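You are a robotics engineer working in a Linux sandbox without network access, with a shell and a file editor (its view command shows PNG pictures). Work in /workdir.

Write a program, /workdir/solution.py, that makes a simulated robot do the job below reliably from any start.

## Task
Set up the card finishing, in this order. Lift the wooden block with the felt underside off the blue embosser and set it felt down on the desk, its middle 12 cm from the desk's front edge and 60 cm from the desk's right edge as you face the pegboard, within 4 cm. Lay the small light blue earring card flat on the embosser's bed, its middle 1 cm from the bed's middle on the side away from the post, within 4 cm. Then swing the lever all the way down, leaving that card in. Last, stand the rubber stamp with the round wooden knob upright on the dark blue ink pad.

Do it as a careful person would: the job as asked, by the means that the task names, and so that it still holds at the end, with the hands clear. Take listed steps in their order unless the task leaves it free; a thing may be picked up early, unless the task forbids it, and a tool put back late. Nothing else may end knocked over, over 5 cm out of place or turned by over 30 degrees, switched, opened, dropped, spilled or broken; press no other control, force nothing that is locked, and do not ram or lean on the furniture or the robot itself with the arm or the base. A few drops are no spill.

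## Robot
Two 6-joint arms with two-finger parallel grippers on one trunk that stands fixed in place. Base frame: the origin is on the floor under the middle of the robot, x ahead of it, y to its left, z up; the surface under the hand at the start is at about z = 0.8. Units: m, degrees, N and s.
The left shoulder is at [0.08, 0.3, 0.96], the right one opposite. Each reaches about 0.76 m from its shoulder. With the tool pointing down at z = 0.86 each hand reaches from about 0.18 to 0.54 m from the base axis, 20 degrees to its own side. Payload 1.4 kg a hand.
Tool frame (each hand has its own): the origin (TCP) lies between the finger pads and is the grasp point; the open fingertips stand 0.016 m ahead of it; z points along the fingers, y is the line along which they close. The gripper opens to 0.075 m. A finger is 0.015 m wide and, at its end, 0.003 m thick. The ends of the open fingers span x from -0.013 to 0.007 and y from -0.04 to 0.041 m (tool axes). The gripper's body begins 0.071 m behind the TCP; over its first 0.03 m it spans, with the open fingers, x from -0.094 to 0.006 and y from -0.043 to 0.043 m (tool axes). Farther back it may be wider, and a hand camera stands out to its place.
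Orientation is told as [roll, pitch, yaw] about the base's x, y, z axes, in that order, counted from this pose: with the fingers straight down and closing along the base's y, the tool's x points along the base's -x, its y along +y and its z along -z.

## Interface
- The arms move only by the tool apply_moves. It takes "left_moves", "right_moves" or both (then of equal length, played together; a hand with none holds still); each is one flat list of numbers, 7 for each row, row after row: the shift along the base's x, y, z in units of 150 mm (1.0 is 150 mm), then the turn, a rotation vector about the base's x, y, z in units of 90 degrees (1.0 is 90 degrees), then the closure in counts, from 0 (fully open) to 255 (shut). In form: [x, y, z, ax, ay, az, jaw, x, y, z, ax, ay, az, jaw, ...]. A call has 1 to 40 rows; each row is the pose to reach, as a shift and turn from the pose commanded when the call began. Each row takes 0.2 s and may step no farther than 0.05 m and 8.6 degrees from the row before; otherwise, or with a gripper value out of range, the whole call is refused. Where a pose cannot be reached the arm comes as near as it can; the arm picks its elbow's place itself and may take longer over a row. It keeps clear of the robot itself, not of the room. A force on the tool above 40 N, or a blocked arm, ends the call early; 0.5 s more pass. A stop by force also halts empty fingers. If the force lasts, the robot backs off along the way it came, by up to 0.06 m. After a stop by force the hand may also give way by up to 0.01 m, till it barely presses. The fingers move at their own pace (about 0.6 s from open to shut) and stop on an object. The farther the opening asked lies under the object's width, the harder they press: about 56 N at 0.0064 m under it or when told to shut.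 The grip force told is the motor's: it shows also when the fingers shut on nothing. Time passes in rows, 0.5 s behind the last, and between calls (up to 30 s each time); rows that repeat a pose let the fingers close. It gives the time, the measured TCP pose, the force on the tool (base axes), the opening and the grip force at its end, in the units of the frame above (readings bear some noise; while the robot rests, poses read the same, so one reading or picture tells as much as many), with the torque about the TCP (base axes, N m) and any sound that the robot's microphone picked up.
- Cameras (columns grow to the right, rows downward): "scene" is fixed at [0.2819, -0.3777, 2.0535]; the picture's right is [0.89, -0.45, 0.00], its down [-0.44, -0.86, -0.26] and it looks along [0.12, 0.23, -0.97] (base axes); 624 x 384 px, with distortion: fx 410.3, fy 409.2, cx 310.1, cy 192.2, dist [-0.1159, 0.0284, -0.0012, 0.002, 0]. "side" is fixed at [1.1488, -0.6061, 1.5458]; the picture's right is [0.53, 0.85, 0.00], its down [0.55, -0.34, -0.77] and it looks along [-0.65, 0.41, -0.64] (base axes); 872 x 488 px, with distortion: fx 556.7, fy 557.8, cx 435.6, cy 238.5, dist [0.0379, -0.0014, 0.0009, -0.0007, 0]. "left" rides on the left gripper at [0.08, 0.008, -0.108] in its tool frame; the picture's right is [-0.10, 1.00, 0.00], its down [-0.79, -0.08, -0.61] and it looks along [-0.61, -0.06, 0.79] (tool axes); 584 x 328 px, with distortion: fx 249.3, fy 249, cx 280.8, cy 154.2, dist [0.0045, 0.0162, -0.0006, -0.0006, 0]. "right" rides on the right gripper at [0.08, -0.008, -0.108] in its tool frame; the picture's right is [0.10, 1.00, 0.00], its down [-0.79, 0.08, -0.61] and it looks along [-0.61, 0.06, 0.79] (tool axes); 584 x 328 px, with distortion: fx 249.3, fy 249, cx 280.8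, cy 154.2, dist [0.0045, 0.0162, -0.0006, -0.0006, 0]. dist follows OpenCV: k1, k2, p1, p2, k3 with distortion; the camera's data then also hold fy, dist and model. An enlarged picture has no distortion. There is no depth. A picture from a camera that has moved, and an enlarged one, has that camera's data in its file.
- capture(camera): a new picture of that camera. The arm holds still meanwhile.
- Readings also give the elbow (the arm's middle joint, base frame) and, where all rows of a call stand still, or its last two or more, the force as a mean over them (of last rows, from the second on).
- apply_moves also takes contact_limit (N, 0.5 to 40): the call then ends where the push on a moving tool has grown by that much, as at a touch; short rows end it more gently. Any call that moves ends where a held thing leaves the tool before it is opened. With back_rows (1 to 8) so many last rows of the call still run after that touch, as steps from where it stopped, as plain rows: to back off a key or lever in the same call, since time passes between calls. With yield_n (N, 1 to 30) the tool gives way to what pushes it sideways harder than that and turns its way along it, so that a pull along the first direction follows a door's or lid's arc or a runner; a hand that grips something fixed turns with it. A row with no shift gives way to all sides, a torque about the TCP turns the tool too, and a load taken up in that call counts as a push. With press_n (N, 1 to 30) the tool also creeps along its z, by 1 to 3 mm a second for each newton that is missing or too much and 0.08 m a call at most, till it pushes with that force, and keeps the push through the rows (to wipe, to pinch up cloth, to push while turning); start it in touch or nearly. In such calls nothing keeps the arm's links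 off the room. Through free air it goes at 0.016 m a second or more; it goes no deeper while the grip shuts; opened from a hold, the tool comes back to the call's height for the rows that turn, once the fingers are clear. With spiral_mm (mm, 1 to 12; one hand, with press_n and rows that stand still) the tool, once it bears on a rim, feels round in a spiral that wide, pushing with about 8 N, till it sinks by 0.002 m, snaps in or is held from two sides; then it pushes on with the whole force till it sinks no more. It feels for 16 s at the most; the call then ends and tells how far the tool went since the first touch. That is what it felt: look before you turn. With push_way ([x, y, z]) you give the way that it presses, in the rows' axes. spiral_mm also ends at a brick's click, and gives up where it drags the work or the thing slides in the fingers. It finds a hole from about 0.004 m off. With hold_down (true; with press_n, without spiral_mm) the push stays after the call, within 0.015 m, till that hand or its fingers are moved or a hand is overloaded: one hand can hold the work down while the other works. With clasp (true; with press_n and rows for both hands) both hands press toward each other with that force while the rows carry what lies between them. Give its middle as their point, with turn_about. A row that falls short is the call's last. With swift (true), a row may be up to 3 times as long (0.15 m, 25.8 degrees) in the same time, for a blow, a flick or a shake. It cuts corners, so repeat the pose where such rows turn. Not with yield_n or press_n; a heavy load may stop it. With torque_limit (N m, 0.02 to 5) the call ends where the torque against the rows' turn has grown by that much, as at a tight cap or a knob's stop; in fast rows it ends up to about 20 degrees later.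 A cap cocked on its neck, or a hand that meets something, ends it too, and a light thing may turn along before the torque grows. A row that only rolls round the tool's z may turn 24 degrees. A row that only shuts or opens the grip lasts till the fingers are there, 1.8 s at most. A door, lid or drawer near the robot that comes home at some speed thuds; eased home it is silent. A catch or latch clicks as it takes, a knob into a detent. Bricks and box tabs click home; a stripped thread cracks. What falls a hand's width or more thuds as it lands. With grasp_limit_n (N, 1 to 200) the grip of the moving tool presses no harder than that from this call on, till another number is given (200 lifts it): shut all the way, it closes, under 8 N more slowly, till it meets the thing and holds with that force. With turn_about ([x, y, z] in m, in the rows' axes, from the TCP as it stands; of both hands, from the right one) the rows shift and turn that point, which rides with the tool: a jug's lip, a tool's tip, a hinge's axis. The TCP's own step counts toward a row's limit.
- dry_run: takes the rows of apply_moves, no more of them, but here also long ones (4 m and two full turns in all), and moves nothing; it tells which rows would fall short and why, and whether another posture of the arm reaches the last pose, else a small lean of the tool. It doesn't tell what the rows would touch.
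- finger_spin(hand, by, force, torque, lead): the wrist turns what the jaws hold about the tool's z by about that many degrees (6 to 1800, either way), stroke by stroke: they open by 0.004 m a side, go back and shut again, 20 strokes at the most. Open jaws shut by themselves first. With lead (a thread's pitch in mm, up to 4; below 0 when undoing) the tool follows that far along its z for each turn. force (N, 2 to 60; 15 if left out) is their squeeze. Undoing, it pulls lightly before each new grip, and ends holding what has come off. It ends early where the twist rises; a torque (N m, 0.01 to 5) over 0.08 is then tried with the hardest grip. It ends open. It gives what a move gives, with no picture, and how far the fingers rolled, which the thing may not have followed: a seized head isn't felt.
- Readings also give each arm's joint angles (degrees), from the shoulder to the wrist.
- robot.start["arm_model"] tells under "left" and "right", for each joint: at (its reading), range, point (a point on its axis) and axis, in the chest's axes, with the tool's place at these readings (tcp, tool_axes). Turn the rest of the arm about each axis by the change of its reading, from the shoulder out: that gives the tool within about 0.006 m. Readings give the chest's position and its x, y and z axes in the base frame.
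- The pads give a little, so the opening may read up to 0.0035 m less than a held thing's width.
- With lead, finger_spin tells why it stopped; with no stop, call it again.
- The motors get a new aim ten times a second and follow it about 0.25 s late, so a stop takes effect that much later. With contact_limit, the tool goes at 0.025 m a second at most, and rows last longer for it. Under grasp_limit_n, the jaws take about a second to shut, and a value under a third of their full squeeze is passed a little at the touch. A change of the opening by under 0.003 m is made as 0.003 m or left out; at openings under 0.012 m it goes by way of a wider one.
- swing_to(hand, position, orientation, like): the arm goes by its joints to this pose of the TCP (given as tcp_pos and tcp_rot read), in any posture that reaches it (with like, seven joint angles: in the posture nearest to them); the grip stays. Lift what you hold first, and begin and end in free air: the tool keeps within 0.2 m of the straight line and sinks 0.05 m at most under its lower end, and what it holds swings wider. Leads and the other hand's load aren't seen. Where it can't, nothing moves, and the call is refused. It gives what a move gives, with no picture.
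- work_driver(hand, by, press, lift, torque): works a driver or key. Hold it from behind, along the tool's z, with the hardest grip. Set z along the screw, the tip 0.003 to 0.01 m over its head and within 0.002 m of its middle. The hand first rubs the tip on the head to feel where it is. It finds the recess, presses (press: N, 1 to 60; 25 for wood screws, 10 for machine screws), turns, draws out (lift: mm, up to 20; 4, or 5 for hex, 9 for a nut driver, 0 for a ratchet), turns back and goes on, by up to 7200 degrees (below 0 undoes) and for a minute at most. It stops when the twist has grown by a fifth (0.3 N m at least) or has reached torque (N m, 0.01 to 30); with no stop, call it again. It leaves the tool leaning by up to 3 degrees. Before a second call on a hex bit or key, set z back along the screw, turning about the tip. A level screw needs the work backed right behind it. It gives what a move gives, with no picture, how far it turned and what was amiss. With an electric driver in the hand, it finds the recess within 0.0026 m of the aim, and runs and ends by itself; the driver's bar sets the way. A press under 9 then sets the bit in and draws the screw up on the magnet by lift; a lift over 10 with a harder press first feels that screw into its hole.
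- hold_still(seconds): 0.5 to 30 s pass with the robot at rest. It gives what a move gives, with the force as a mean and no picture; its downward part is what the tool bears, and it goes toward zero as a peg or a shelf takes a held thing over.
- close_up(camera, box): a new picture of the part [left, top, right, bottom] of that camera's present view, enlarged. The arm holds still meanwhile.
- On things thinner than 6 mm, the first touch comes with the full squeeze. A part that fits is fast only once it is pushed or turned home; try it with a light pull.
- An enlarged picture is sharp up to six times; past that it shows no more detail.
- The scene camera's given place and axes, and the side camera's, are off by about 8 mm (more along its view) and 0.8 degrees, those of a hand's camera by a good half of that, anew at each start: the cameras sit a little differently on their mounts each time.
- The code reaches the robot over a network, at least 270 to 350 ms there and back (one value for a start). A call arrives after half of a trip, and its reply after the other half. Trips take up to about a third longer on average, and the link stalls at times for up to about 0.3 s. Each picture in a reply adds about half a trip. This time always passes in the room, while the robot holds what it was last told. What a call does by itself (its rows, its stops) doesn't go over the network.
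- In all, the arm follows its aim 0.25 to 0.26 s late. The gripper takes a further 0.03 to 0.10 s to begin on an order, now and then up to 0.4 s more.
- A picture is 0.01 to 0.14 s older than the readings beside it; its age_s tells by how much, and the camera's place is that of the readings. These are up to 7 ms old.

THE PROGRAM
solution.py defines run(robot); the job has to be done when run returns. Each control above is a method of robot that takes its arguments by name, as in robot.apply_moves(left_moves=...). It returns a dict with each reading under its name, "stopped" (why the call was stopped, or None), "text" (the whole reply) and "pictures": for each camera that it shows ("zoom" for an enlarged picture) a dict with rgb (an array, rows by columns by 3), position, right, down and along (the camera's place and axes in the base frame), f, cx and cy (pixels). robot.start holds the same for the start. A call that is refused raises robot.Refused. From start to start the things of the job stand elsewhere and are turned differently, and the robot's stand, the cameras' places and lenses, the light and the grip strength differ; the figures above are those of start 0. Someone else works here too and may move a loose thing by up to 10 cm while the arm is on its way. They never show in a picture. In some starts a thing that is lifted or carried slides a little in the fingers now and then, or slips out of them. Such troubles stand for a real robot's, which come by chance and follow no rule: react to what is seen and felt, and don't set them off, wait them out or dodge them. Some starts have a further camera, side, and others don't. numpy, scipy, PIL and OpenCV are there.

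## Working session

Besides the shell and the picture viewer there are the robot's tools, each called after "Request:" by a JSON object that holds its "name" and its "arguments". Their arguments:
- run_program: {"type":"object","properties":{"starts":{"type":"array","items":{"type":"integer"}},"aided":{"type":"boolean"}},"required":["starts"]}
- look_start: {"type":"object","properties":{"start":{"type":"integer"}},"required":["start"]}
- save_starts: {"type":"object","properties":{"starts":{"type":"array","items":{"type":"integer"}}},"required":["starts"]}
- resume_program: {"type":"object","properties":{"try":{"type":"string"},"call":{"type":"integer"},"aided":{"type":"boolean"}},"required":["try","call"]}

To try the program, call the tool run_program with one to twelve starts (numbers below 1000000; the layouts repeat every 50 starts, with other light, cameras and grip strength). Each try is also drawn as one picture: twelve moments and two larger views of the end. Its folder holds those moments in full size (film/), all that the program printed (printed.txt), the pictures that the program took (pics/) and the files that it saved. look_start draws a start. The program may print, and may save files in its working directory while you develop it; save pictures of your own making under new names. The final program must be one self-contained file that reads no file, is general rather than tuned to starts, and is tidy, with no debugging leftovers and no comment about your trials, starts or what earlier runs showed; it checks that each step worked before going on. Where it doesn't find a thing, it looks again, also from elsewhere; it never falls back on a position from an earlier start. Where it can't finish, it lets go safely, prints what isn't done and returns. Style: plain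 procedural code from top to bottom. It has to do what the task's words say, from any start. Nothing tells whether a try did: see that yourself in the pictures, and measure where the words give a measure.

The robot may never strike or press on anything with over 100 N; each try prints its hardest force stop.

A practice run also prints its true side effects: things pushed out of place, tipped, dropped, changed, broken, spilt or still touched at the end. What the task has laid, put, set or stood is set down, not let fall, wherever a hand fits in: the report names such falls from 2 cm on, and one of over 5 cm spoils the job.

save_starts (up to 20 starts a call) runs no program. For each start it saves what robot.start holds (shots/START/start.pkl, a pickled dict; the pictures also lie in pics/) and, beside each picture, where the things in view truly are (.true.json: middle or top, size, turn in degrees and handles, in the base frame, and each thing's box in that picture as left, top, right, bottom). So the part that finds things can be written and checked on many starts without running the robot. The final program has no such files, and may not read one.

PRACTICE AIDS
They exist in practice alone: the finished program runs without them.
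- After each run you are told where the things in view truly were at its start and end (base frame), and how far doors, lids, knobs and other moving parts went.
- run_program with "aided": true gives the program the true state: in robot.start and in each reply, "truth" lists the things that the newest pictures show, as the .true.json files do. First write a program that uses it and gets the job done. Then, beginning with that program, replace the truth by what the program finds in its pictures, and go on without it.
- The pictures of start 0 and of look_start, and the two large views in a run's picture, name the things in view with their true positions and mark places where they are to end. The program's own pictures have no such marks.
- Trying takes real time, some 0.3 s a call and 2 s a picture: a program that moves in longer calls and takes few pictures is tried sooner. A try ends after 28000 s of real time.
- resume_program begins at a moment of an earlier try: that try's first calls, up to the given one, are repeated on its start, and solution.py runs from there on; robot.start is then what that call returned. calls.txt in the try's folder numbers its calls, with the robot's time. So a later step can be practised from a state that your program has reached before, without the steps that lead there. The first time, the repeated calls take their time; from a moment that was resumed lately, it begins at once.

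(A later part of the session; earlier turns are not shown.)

```bash
cd /workdir; cat src/b_motion.py
```

```text
# ---------------------------------------------------------------- the arms

STIFFNESS = np.array([60, 85, 1, 80, 10.5, 10, 10])         # N m a radian
FRICTION = np.array([0.2, 0.8, 0, 0.5, 0.3, 0.3, 0.5])      # how far each joint trails its command


def call(control, **arguments):
    reply = getattr(robot, control)(**arguments)
    now.update(reply)
    return reply


def joints(hand):
    return np.array(now[hand + '_joint angles'], float)


def chain(hand, angles):
    """The tool's position and orientation at these joint angles, and each joint's axis and a point on it."""
    model = robot.start['arm_model'][hand]
    rot, origin = np.transpose(robot.start['chest axes']), np.array(robot.start['chest position'])
    axes, points = [], []
    for axis, point, change in zip(np.array(model['axis']), np.array(model['point']), angles - model['at']):
        axes.append(rot @ axis)
        points.append(origin + rot @ point)
        step = turn(axis * change)
        origin, rot = origin + rot @ (point - step @ point), rot @ step
    return origin + rot @ model['tcp'], rot @ np.transpose(model['tool_axes']), np.array(axes), np.array(points)


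def solve(hand, position, rot):
    """Joint angles for a pose, and the least room that a joint has left (below 0: out of reach)."""
    model = robot.start['arm_model'][hand]
    low, high = np.transpose(model['range'])
    angles = np.array([bearing(hand, position) * np.sign(model['axis'][0][2]), 30, 0, 90, 30, 90, 0], float)
    for _ in range(60):
        reached, turned, axes, points = chain(hand, angles)
        miss = np.r_[position - reached, 0.2 * np.radians(turn_vector(rot @ turned.T))]
        if np.linalg.norm(miss) < 1e-4:
            return angles, min(angles[3] - 20, np.minimum(angles - low, high - angles)[high > low].min())
        jacobian = np.c_[np.cross(axes, reached - points), 0.2 * axes].T
        step = np.degrees(jacobian.T @ np.linalg.solve(jacobian @ jacobian.T + 1e-5 * np.eye(6), miss))
        angles = np.clip(angles + step * min(1, 25 / np.abs(step).max()), low, high)
    return angles, -1


def shoulder(hand):
    return np.add(robot.start['chest position'], robot.start['arm_model'][hand]['point'][0])


def bearing(hand, point):
    """The direction from the shoulder to a point."""
    x, y = point[:2] - shoulder(hand)[:2]
    return np.degrees(np.arctan2(y, x))


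def play(hand, path, hold=3, **options):
    """Sends the tool along a list of poses and keeps track of the commanded pose."""
    path = list(path) + [path[-1]] * hold
    closure = round(255 * (1 - jaw[hand] / OPEN))
    while path:
        position, rot = aim[hand]
        rows = []
        while path and len(rows) < 40 and np.linalg.norm(turn_vector(path[0][1] @ rot.T)) < 160:
            aim[hand] = path.pop(0)
            rows.append([*(aim[hand][0] - position) / 0.15, *turn_vector(aim[hand][1] @ rot.T) / 90, closure])
        try:
            reply = call('apply_moves', **{hand + '_moves': [float(v) for row in rows for v in row]}, **options)
        except robot.Refused:
            aim[hand] = position, rot
            raise
        if reply['stopped']:
            aim[hand] = pose(hand)
            if 'left the tool' in reply['stopped']:
                origin.pop(hand, None)
            raise RuntimeError(reply['stopped'])


def eased(count):
    return (1 - np.cos(np.pi * np.arange(1, count + 1) / count)) / 2


def line(hand, position, rot, step):
    """Rows from the commanded pose straight to another, gently started and ended."""
    start, start_rot = aim[hand]
    rotation = turn_vector(rot @ start_rot.T)
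    count = int(1.6 * max(np.linalg.norm(position - start) / step, np.linalg.norm(rotation) / 8)) + 1
    return [(start + share * (position - start), turn(share * rotation) @ start_rot) for share in eased(count)]


def move(hand, position, rot, step=0.03, within=None):
    """Goes straight to a pose, leading each joint by its friction; with within, till the reading is that near."""
    goal, room = solve(hand, position, rot)
    if room == -1:
        raise RuntimeError('a pose is out of reach')
    for attempt in range(4):
        way = np.sign(goal - joints(hand)) * (np.abs(goal - joints(hand)) > 0.12)
        lead = way * FRICTION
        if attempt:
            trail = solve(hand, *aim[hand])[0] - joints(hand)
            lead = np.where(way == 0, trail, way * np.maximum(FRICTION, way * trail))
        play(hand, line(hand, *chain(hand, goal + lead)[:2], step))
        if within is None or np.linalg.norm(pose(hand)[0] - position) < within:
            return


def swing(hand, position, rot):
    """A long move through free air by the joints, never dipping under the straight line."""
    start, (goal, room) = solve(hand, *aim[hand])[0], solve(hand, position, rot)
    if room == -1:
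        raise RuntimeError('a pose is out of reach')
    for count in itertools.count(3, 2):
        path = [aim[hand]]
        for share in eased(count):
            point, turned = chain(hand, start + share * (goal - start))[:2]
            path.append((at_height(point, max(point[2], (1 - share) * aim[hand][0][2] + share * position[2])), turned))
        if all(np.linalg.norm(b[0] - a[0]) < 0.045 and np.linalg.norm(turn_vector(b[1] @ a[1].T)) < 8.3
               for a, b in zip(path, path[1:])):
            return play(hand, path[1:])


def reset_aim(hand):
    """Pressing can shift the commanded pose by an unknown amount; in free air this sets it anew."""
    call('swing_to', hand=hand, position=now[hand + '_tcp_pos'], orientation=now[hand + '_tcp_rot'],
         like=now[hand + '_joint angles'])
    aim[hand] = pose(hand)


def grip(hand, opening, force=200):
    jaw[hand] = opening
    play(hand, [aim[hand]], hold=0, grasp_limit_n=force)


def holds(hand, width):
    return abs(now[hand + '_finger_gap'] - width) < 0.007 and now[hand + '_gripper_force'] > 4


def set_down(hand, position, rot):
    """Lowers what the hand holds till it stands, then takes the push off."""
    for depth in (0.01, 0.02, 0.03, 0.04):
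        move(hand, position - depth * UP, rot, step=0.005)
        if pose(hand)[0][2] > position[2] - depth + 0.006:
            return play(hand, line(hand, *pose(hand), 0.005))
    raise RuntimeError('nothing took the weight')


def box_distance(points, names):
    """Distance of points from the named things, below 0 inside them."""
    least = np.full(points.shape[:-1], 1.0)
    for name in names:
        if world.get(name):
            local = (points - world[name]['at']) @ turn([0, 0, world[name]['yaw']])
            for low, high in BOXES[name]:
                out = np.maximum(low - local, local - high)
                least = np.minimum(least, np.linalg.norm(np.maximum(out, 0), axis=-1) + np.minimum(out.max(axis=-1), 0))
    return least


def hand_points(opening):
    """Points all over the fingers, the gripper's body and its camera, in the tool frame."""
    heights, backs, thicknesses = np.array(FINGER)[::-1].T
    points = [(x, side * (opening / 2 + y), z) for z in np.linspace(-0.06, 0.005, 6) for side in (-1, 1)
              for x in np.linspace(np.interp(z, heights, backs), 0.006, 4)
              for y in (0, np.interp(z, heights, thicknesses))]
    points += itertools.product(np.linspace(-0.094, 0.006, 6), np.linspace(-0.05, 0.05, 6), (-0.07, -0.1))
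    points += itertools.product(np.linspace(0.03, 0.105, 4), (-0.025, 0, 0.025), (-0.097, -0.135))
    return np.array(points)


def fits(hand, points, rot, opening, avoid, back=0.08):
    """Whether the hand reaches the points in this orientation, also from farther back, clear of the named things."""
    stations = [point - distance * rot[:, 2] for point in points for distance in (0, back)]
    return (all(box_distance(station + hand_points(opening) @ rot.T, avoid).min() > 0.006 for station in stations)
            and all(solve(hand, station, rot)[1] > 5 for station in stations))


def choose(hand, points, orientations, opening, avoid, back=0.08):
    for rot in orientations:
        if fits(hand, points, rot, opening, avoid, back):
            return rot
    raise RuntimeError('no way to get the hand there')


def rise(hand, height):
    """Draws the hand back along its fingers, then up, as well as it can reach."""
    position, rot = pose(hand)
    back = position - rot[:, 2] * min(0.06, (height - position[2]) / max(-rot[2, 2], 0.1))
    for point in (back, at_height(back, height)):
        if pose(hand)[0][2] < height - 0.01:
            play(hand, line(hand, *chain(hand, solve(hand, point, rot)[0])[:2], 0.025))


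def travel(hand, position, rot):
    """Gets the empty hand to a pose above the desk, over whatever stands in the way."""
    body = hand_points(OPEN)
    here = pose(hand)
    low = min(here[0][2], position[2])
    for height in (low, max(low, DESK_Z + 0.12), max(low, DESK_Z + 0.2)):
        stations = [here] + [(at_height(p, max(p[2], height)), r) for p, r in (here, (position, rot))] + [(position, rot)]
        angles = [solve(hand, *station)[0] for station in stations]
        swept = np.array([point + body @ turned.T for a, b in zip(angles, angles[1:])
                          for point, turned, _, _ in (chain(hand, a + s * (b - a)) for s in np.linspace(0, 1, 12))])
        if swept[12:24, :, 2].min() > DESK_Z + 0.02 and box_distance(swept[12:24], BOXES).min() > 0.03:
            break
    for station in angles[1:]:
        if np.abs(station - joints(hand)).max() > 3 or station is angles[-1]:
            swing(hand, *chain(hand, station)[:2])


def park(hand):
    """Takes the arm beside the robot, out of the fixed camera's way."""
    yaw = 80 * np.sign(shoulder(hand)[1])
    place = at_height(shoulder(hand) + 0.3 * heading(yaw), DESK_Z + 0.2)
    if apart(pose(hand)[0], place) > 0.03:
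        rise(hand, DESK_Z + 0.13)
        travel(hand, place, down(yaw, 10))


def way_round(start, goal, avoid, margin):
    """The point to head for on the desk so as to get from start to goal past the named things."""
    edge = front_x(start[1])
    vias = [at_height((edge + x, y), DESK_Z) for x in np.arange(0.045, 0.27, 0.01)
            for y in np.arange(min(start[1], goal[1]) - 0.08, max(start[1], goal[1]) + 0.08, 0.01)]
    vias = np.array([at_height(goal, DESK_Z)] + [via for via in vias if apart(via, start) > 0.03])
    cost = 0.02 * (np.arange(len(vias)) > 0)
    for end in (start, goal):
        legs = at_height(end, DESK_Z) - vias
        crowding = np.maximum(margin - box_distance(vias + np.linspace(0, 1, 40)[:, None, None] * legs, avoid), 0)
        cost += np.linalg.norm(legs, axis=1) * (1 + 400 * crowding.mean(axis=0))
    return at_height(vias[cost.argmin()], goal[2])
```

```bash
cd /workdir; cat src/c_vision.py
```

```text
# ---------------------------------------------------------------- pictures

def project(picture, points):
    """Pixels of points in the base frame; far outside the picture where they can't be seen."""
    axes = np.array([picture['right'], picture['down'], picture['along']])
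    local = (points - np.array(picture['position'])) @ axes.T
    depth = np.maximum(local[..., 2], 1e-3)
    x, y = np.clip(local[..., 0] / depth, -2, 2), np.clip(local[..., 1] / depth, -2, 2)
    k1, k2, p1, p2, k3 = picture.get('dist', np.zeros(5))
    r2 = x * x + y * y
    radial = np.where(r2 < 2.2, 1 + r2 * (k1 + r2 * (k2 + r2 * k3)), 3)
    u = x * radial + 2 * p1 * x * y + p2 * (r2 + 2 * x * x)
    v = y * radial + 2 * p2 * x * y + p1 * (r2 + 2 * y * y)
    return np.stack([picture['f'] * u + picture['cx'],
                     picture.get('fy', picture['f']) * v + picture['cy']], axis=-1)


def sample(image, pixels):
    return cv2.remap(image, pixels.astype(np.float32), None, cv2.INTER_LINEAR)


def fill(shape, outlines):
    """Mask of the convex hulls of some sets of pixels."""
    mask = np.zeros(shape[:2], np.uint8)
    for pixels in outlines:
        hull = cv2.convexHull(np.round(pixels * 16).astype(np.int32))
        cv2.fillConvexPoly(mask, hull, 1, shift=4)
    return mask


def ramp(value, zero, one):
    return np.clip((value - zero) / (one - zero), 0, 1)


def desk_colour(rgb):
    """The desk is the brightest large area of a picture."""
    image = cv2.GaussianBlur(rgb.astype(np.float32), (0, 0), 1.0)
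    grey = image.mean(axis=2)
    bright = grey >= np.percentile(grey, 75)
    usable = (grey > 0.75 * np.percentile(grey, 85)) & (image.max(axis=2) < 250)
    colour = np.median(np.log(image[usable if usable.sum() > 500 else bright] + 8), axis=0)
    return colour - colour.mean() + np.log(np.median(grey[bright]) + 8)


def finger_parts(hand, sections):
    """The two fingers as they stand now, in the tool frame."""
    half = max(now[hand + '_finger_gap'], 0) / 2
    return [np.array([(x, side * (half + y), z) for z, back, thickness in sections
                      for x in (0.006, back) for y in (0, thickness)]) for side in (-1, 1)]


def measure_mount(picture, hand):
    """Where the hand's camera really sits, from where it sees the two fingertips."""
    grid = np.array(list(itertools.product(np.arange(-22, 22.5, 0.5), repeat=2)))
    position, rot = pose(hand)
    shifts = []
    for finger in finger_parts(hand, FINGER[:2]):
        points, normals, _ = outline_points(picture, [('black', finger)], lambda p: position + p @ rot.T)
        pixels = project(picture, position + points @ rot.T)
        near_tip = pixels[:, 1] < pixels[:, 1].min() + 22
        pixels, normals = pixels[near_tip] + grid[:, None], 1.5 * normals[near_tip]
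        contrast = sample(picture['tone'], pixels + normals) / (sample(picture['tone'], pixels - normals) + 0.1)
        score = np.tanh(np.log(contrast.mean(axis=2) + 0.01) / 0.25).mean(axis=1)
        if score.max() < 0.5:
            return None
        shifts.append(grid[score.argmax()])
    if np.abs(shifts[0] - shifts[1]).max() > 12:
        return None
    tips = position + np.array([part.mean(axis=0) for part in finger_parts(hand, FINGER[:2])]) @ rot.T
    target = project(picture, tips) + shifts
    return least_squares(lambda d: np.r_[(project(picture, tips - rot @ d) - target).ravel(), d / 0.006],
                         np.zeros(3), x_scale=0.001).x


def read_colours(picture, camera):
    """Adds to a picture how well each pixel matches each colour, and which pixels show the room."""
    picture = dict(picture, camera=camera)
    image = cv2.GaussianBlur(picture['rgb'].astype(np.float32), (0, 0), 0.9)
    red, green, blue = np.moveaxis(np.log(image + 8) - white[camera].astype(np.float32), 2, 0)
    light = picture['light'] = (red + green + blue) / 3
    picture['tone'] = np.sqrt(image)
    bluish = ramp(blue - red, -0.08, 0.25) * ramp(blue - red, 1.0, 0.8) * (image[..., 0] < 248)
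    picture['light blue'] = bluish * ramp(light, -1.5, -1.2)
    picture['blue'] = np.maximum(ramp(blue - red, -0.05, 0.08) * ramp(light, -0.25, -0.5),
                                 0.7 * ramp(blue - red, -0.3, -0.15) * ramp(light, -0.9, -1.2))
    picture['dark blue'] = bluish * ramp(light, -0.2, -0.5) * ramp(blue - green, 0.06, 0.18)
    picture['wood'] = ramp(red - blue, 0.2, 0.45) * ramp(green - blue, 0.06, 0.18) * ramp(red - green, 0.02, 0.07)
    picture['black'] = ramp(light, -0.6, -1.0) * ramp(green - red, 0.12, 0.04) * ramp(red - blue, 0.4, 0.25)
    picture['free'] = np.ones(light.shape, np.float32)
    if camera in ('left', 'right'):
        if mount.get(camera) is None and now[camera + '_finger_gap'] > 0.03:
            mount[camera] = measure_mount(picture, camera)
        picture['tcp'], rot = pose(camera)
        if mount.get(camera) is not None:
            picture['position'] = picture['position'] + rot @ mount[camera]
        fingers = fill(light.shape, [project(picture, picture['tcp'] + part @ rot.T)
                                     for part in finger_parts(camera, FINGER)])
        fingers[int(0.72 * len(fingers)):] = 1
        picture['free'] -= cv2.dilate(fingers, np.ones((9, 9), np.uint8))
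    return picture


def top_view(picture, image, xs, ys, z):
    """An image as seen from above on the level z; rows go along x and columns along y."""
    x, y = np.meshgrid(xs, ys, indexing='ij')
    return sample(image, project(picture, np.dstack([x, y, np.full(x.shape, z)])))


def search(picture, name, near, reach, yaws):
    """Best place and turn of a thing's outline around a point, and its score from 0 to 1."""
    colour = SHAPES[name][0][0]
    parts = [points for part_colour, points in SHAPES[name] if part_colour == colour]
    cell, eye = 0.002, np.array(picture['position'])
    level = near[2] + parts[0][:, 2].max()
    templates = []
    for yaw in yaws:
        rays = [near + points @ turn([0, 0, yaw]).T - eye for points in parts]
        templates.append([(eye + ray * ((level - eye[2]) / np.minimum(ray[:, 2:], -0.02)) - near)[:, 1::-1] / cell
                          for ray in rays])
    half = int(min(max(np.abs(part).max() for template in templates for part in template), 90)) + 6
    steps = (np.ones(2) * reach / cell).astype(int)
    xs, ys = (near[i] + cell * np.arange(-half - steps[i], half + steps[i] + 1) for i in (0, 1))
    match = np.maximum(picture[colour], picture['wood'] * 0.8 * (name == 'embosser'))
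    view = top_view(picture, (match - 0.5) * picture['free'], xs, ys, level)
    best = (-1, near, 0)
    for yaw, template in zip(yaws, templates):
        inside = fill((2 * half + 1,) * 2, [part + half for part in template])
        ring = cv2.dilate(inside, np.ones((9, 9), np.uint8)) - inside
        kernel = (inside / inside.sum() - ring / max(ring.sum(), 1)).astype(np.float32)
        _, score, _, (column, row) = cv2.minMaxLoc(cv2.matchTemplate(view, kernel, cv2.TM_CCORR))
        if score > best[0]:
            best = (score, near + cell * np.array([row - steps[0], column - steps[1], 0]), yaw)
    return best


def outline_points(picture, parts, place):
    """Points along the visible outline of the parts: in the thing's frame, their outward ways, their colours."""
    hulls = []
    for _, points in parts:
        pixels = project(picture, place(points)).astype(np.float32)
        order = cv2.convexHull(pixels, returnPoints=False).ravel()
        hulls.append((points[order], pixels[order]))
    points, normals, colours = [], [], []
    for index, (corners, pixels) in enumerate(hulls):
        sides = np.roll(pixels, -1, axis=0) - pixels
        lengths = np.linalg.norm(sides, axis=1)
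        ends = np.cumsum(lengths)
        for distance in (np.arange(64) + 0.5) / 64 * ends[-1]:
            i = np.searchsorted(ends, distance)
            share = 1 - (ends[i] - distance) / lengths[i]
            pixel = tuple(map(float, pixels[i] + share * sides[i]))
            if all(cv2.pointPolygonTest(other, pixel, True) < -2 for _, other in hulls[index + 1:]) and all(
                    cv2.pointPolygonTest(other, pixel, True) < -2
                    for (colour, _), (_, other) in zip(parts, hulls[:index]) if colour == parts[index][0]):
                points.append(corners[i] + share * (corners[(i + 1) % len(corners)] - corners[i]))
                normals.append(np.array([sides[i, 1], -sides[i, 0]]) / lengths[i])
                colours.append(parts[index][0])
    return np.array(points), np.array(normals), np.array(colours)


def fit(picture, parts, start, yaw, height_doubt, slack):
    """Fits a thing's outline to the picture's edges.

    A hand's camera is also allowed a tilt about the tool, so that the result is
    the thing's true offset from the tool, added to the tool's reading.
    """
    centre = picture.get('tcp', start)
    doubt = np.array([1, 1, height_doubt, 90, 3.5, 3.5, 0.6] if 'tcp' in picture
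                     else [1, 1, 1e-4, 90, 0.01, 0.01, 1.0])
    first = np.r_[start, yaw, 0, 0, 0]

    def place(points, state):
        return centre + (state[:3] + points @ turn([0, 0, state[3]]).T - centre) @ turn([*state[4:6], 0]).T

    state = first
    per_metre = picture['f'] / np.linalg.norm(start - picture['position'])
    for window in [w for w in (0.03, 0.02, 0.014, 0.009, 0.006, 0.004, 0.0025, 0.0025) if w <= slack]:
        points, normals, colours = outline_points(picture, parts, lambda p: place(p, state))
        pixels = project(picture, place(points, state))
        span = max(3, int(window * per_metre))
        steps = np.arange(-span - 3, span + 4)
        across = pixels[:, None] + steps[:, None] * normals[:, None]
        tone = sample(picture['tone'], across)
        match = sum(sample(picture[c], across) * (colours == c)[:, None] for c in set(colours))
        free = sample(picture['free'], across)
        drop = np.clip(match[:, :-6] - match[:, 6:], 0, 1) * (free[:, :-6] * free[:, 6:] > 0.99)
        edge = np.linalg.norm(tone[:, 4:-2] - tone[:, 2:-4], axis=2)
        strength = drop * np.sqrt(edge) * np.exp(-0.5 * (steps[3:-3] / span) ** 2)
        peak = strength.argmax(axis=1)
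        good = drop[np.arange(len(peak)), peak] > 0.3
        if good.sum() < 12:
            return None
        weight = edge ** 3 * (np.abs(np.arange(2 * span + 1) - peak[:, None]) <= 2) + 1e-9
        edges = pixels + normals * ((weight * steps[3:-3]).sum(axis=1) / weight.sum(axis=1))[:, None]

        def misses(trial):
            return ((project(picture, place(points, trial)) - edges) * normals).sum(axis=1)[good] + trial[6]

        def cost(trial):
            miss = misses(trial) / (span / 3)
            return np.r_[0.6 * np.sign(miss) * np.sqrt(np.log1p(miss ** 2)), (trial - first) / doubt]

        state = least_squares(cost, state, x_scale=[1e-3] * 3 + [1] * 4, max_nfev=12).x
    agreeing = np.sum(np.abs(misses(state)) < max(1.5, 0.0012 * per_metre))
    visible = max(np.sum(free[:, span + 3] > 0.99), 1)
    return dict(at=state[:3], yaw=state[3], tilt=state[4:6], bias=state[6],
                agree=agreeing / visible, visible=visible / len(points))


def locate(picture, name, near, reach, height_doubt=0.008):
    """The thing's place ('at', under its middle) and 'yaw' in a picture, or None."""
    yaws = np.arange(-40, 41, 5) if name == 'embosser' else np.arange(-90, 90, 7.5)
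    score, start, yaw = search(picture, name, np.asarray(near, float), reach, yaws)
    if apart(start, near) > 0.02:
        score, start, yaw = search(picture, name, start, 0.02, yaws)
    starts = [(start, yaw + quarter) for quarter in ((0, 90) if name in ('card', 'pad') else (0,)) if score > 0.25]
    if world.get(name) and apart(world[name]['at'], near) < 0.01:
        starts.append((near, world[name]['yaw']))
    slacks = (0.009, 0.03) if name == 'embosser' and 'tcp' in picture else (0.009,)
    fits = [fit(picture, SHAPES[name], *start, height_doubt, slack) for start in starts for slack in slacks]
    fits = [found for found in fits if found and found['agree'] > 0.55 and found['visible'] > 0.4]
    return max(fits, key=lambda found: found['agree'] * found['visible'], default=None)


def without(picture, *names):
    """The picture with some known things masked out."""
    outlines = [project(picture, placed(world[name], 1.1 * rounded_box(np.subtract(high, low), np.add(low, high) / 2)))
                for name in names if world.get(name) for low, high in BOXES[name]]
    return dict(picture, free=picture['free'] * (1 - fill(picture['free'].shape, outlines)))


def unhidden(picture, name):
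    """The picture without what may hide a thing or be taken for it."""
    if name == 'pad':
        wood = cv2.dilate((picture['wood'] > 0.5).astype(np.uint8), np.ones((3, 3), np.uint8))
        picture = dict(picture, free=picture['free'] * (1 - wood))
    return without(picture, *{'card': ['embosser', 'pad'], 'pad': ['embosser'], 'stamp': ['block']}.get(name, []))


def levelled(picture, found):
    """A hand's picture with the tilt taken out that the fit of a thing has shown."""
    back = turn([*found['tilt'], 0]).T
    return dict(picture, position=picture['tcp'] + back @ (picture['position'] - picture['tcp']),
                **{axis: back @ picture[axis] for axis in ('right', 'down', 'along')})


def card_on_plate(picture, embosser):
    """The card as a sharp light rectangle on the embosser's glossy plate, or None."""
    picture, steps = levelled(picture, embosser), np.arange(-0.12, 0.12, 0.001)
    best = (0.55, None)
    for yaw in range(0, 180, 5):
        grid = placed(embosser, BED_Z * UP) + steps[:, None, None] * heading(yaw) + steps[:, None] * heading(yaw + 90)
        pixels = project(picture, grid)
        light, score = sample(picture['light'], pixels), 0
        for axis, half, side in ((0, 30, (45, 1)), (1, 22, (1, 60))):
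            rise = cv2.blur(np.tanh((np.roll(light, -2, axis) - np.roll(light, 2, axis)) / 0.2), side)
            score = score + (np.roll(rise, half, axis) - np.roll(rise, -half, axis)) / 4
        score *= cv2.blur(sample(picture['light blue'], pixels), (45, 60)) > 0.3
        score *= np.abs((grid - embosser['at']) @ turn([0, 0, embosser['yaw']])).max(axis=2) < 0.06
        if score.max() > best[0]:
            best = (score.max(), dict(at=grid.reshape(-1, 3)[score.argmax()], yaw=yaw, score=score.max()))
    return best[1]


def desk_edge(picture, start, way, length, reach):
    """The desk's straight edge near a line, which has the desk on its left.

    Gives a point of the edge and its direction, or None.
    """
    along, across = np.arange(0, length, 0.004), np.arange(-reach, reach, 0.001)
    inward = np.cross(UP, way)
    pixels = project(picture, start + along[:, None, None] * way + across[:, None] * inward)
    light, free = sample(picture['light'], pixels), sample(picture['free'], pixels) > 0.99
    rise = np.zeros(light.shape)
    rise[:, 4:-4] = np.tanh((light[:, 8:] - light[:, :-8]) / 0.7) * (free[:, 8:] & free[:, :-8])
    rise *= np.roll(light, -8, axis=1) > -0.9
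    rows, best = np.arange(len(along))[:, None], (0, None)
    for slope in np.arange(-0.1, 0.1, 0.002 / length):
        columns = np.arange(len(across)) + np.round(slope * (along - length / 2) / 0.001).astype(int)[:, None]
        columns = columns.clip(0, len(across) - 1)
        total = rise[rows, columns].sum(axis=0)
        if total.max() > best[0]:
            best = (total.max(), columns[:, total.argmax()])
    if best[0] < 12:
        return None
    columns = (best[1][:, None] + np.arange(-5, 6)).clip(1, len(across) - 2)
    shine = np.exp(light)
    steepness = np.maximum(shine[rows, columns + 1] - shine[rows, columns - 1], 1e-6) ** 3
    offsets = (steepness * across[columns]).sum(axis=1) / steepness.sum(axis=1)
    good = rise[rows[:, 0], best[1]] > 0.4
    middle = along[good].mean()
    offset, slope = least_squares(lambda line: (line[0] + line[1] * (along - middle) - offsets)[good],
                                  [np.median(offsets[good]), 0], loss='soft_l1', f_scale=0.001).x
    return start + middle * way + offset * inward, (way + slope * inward) / np.hypot(1, slope)
```

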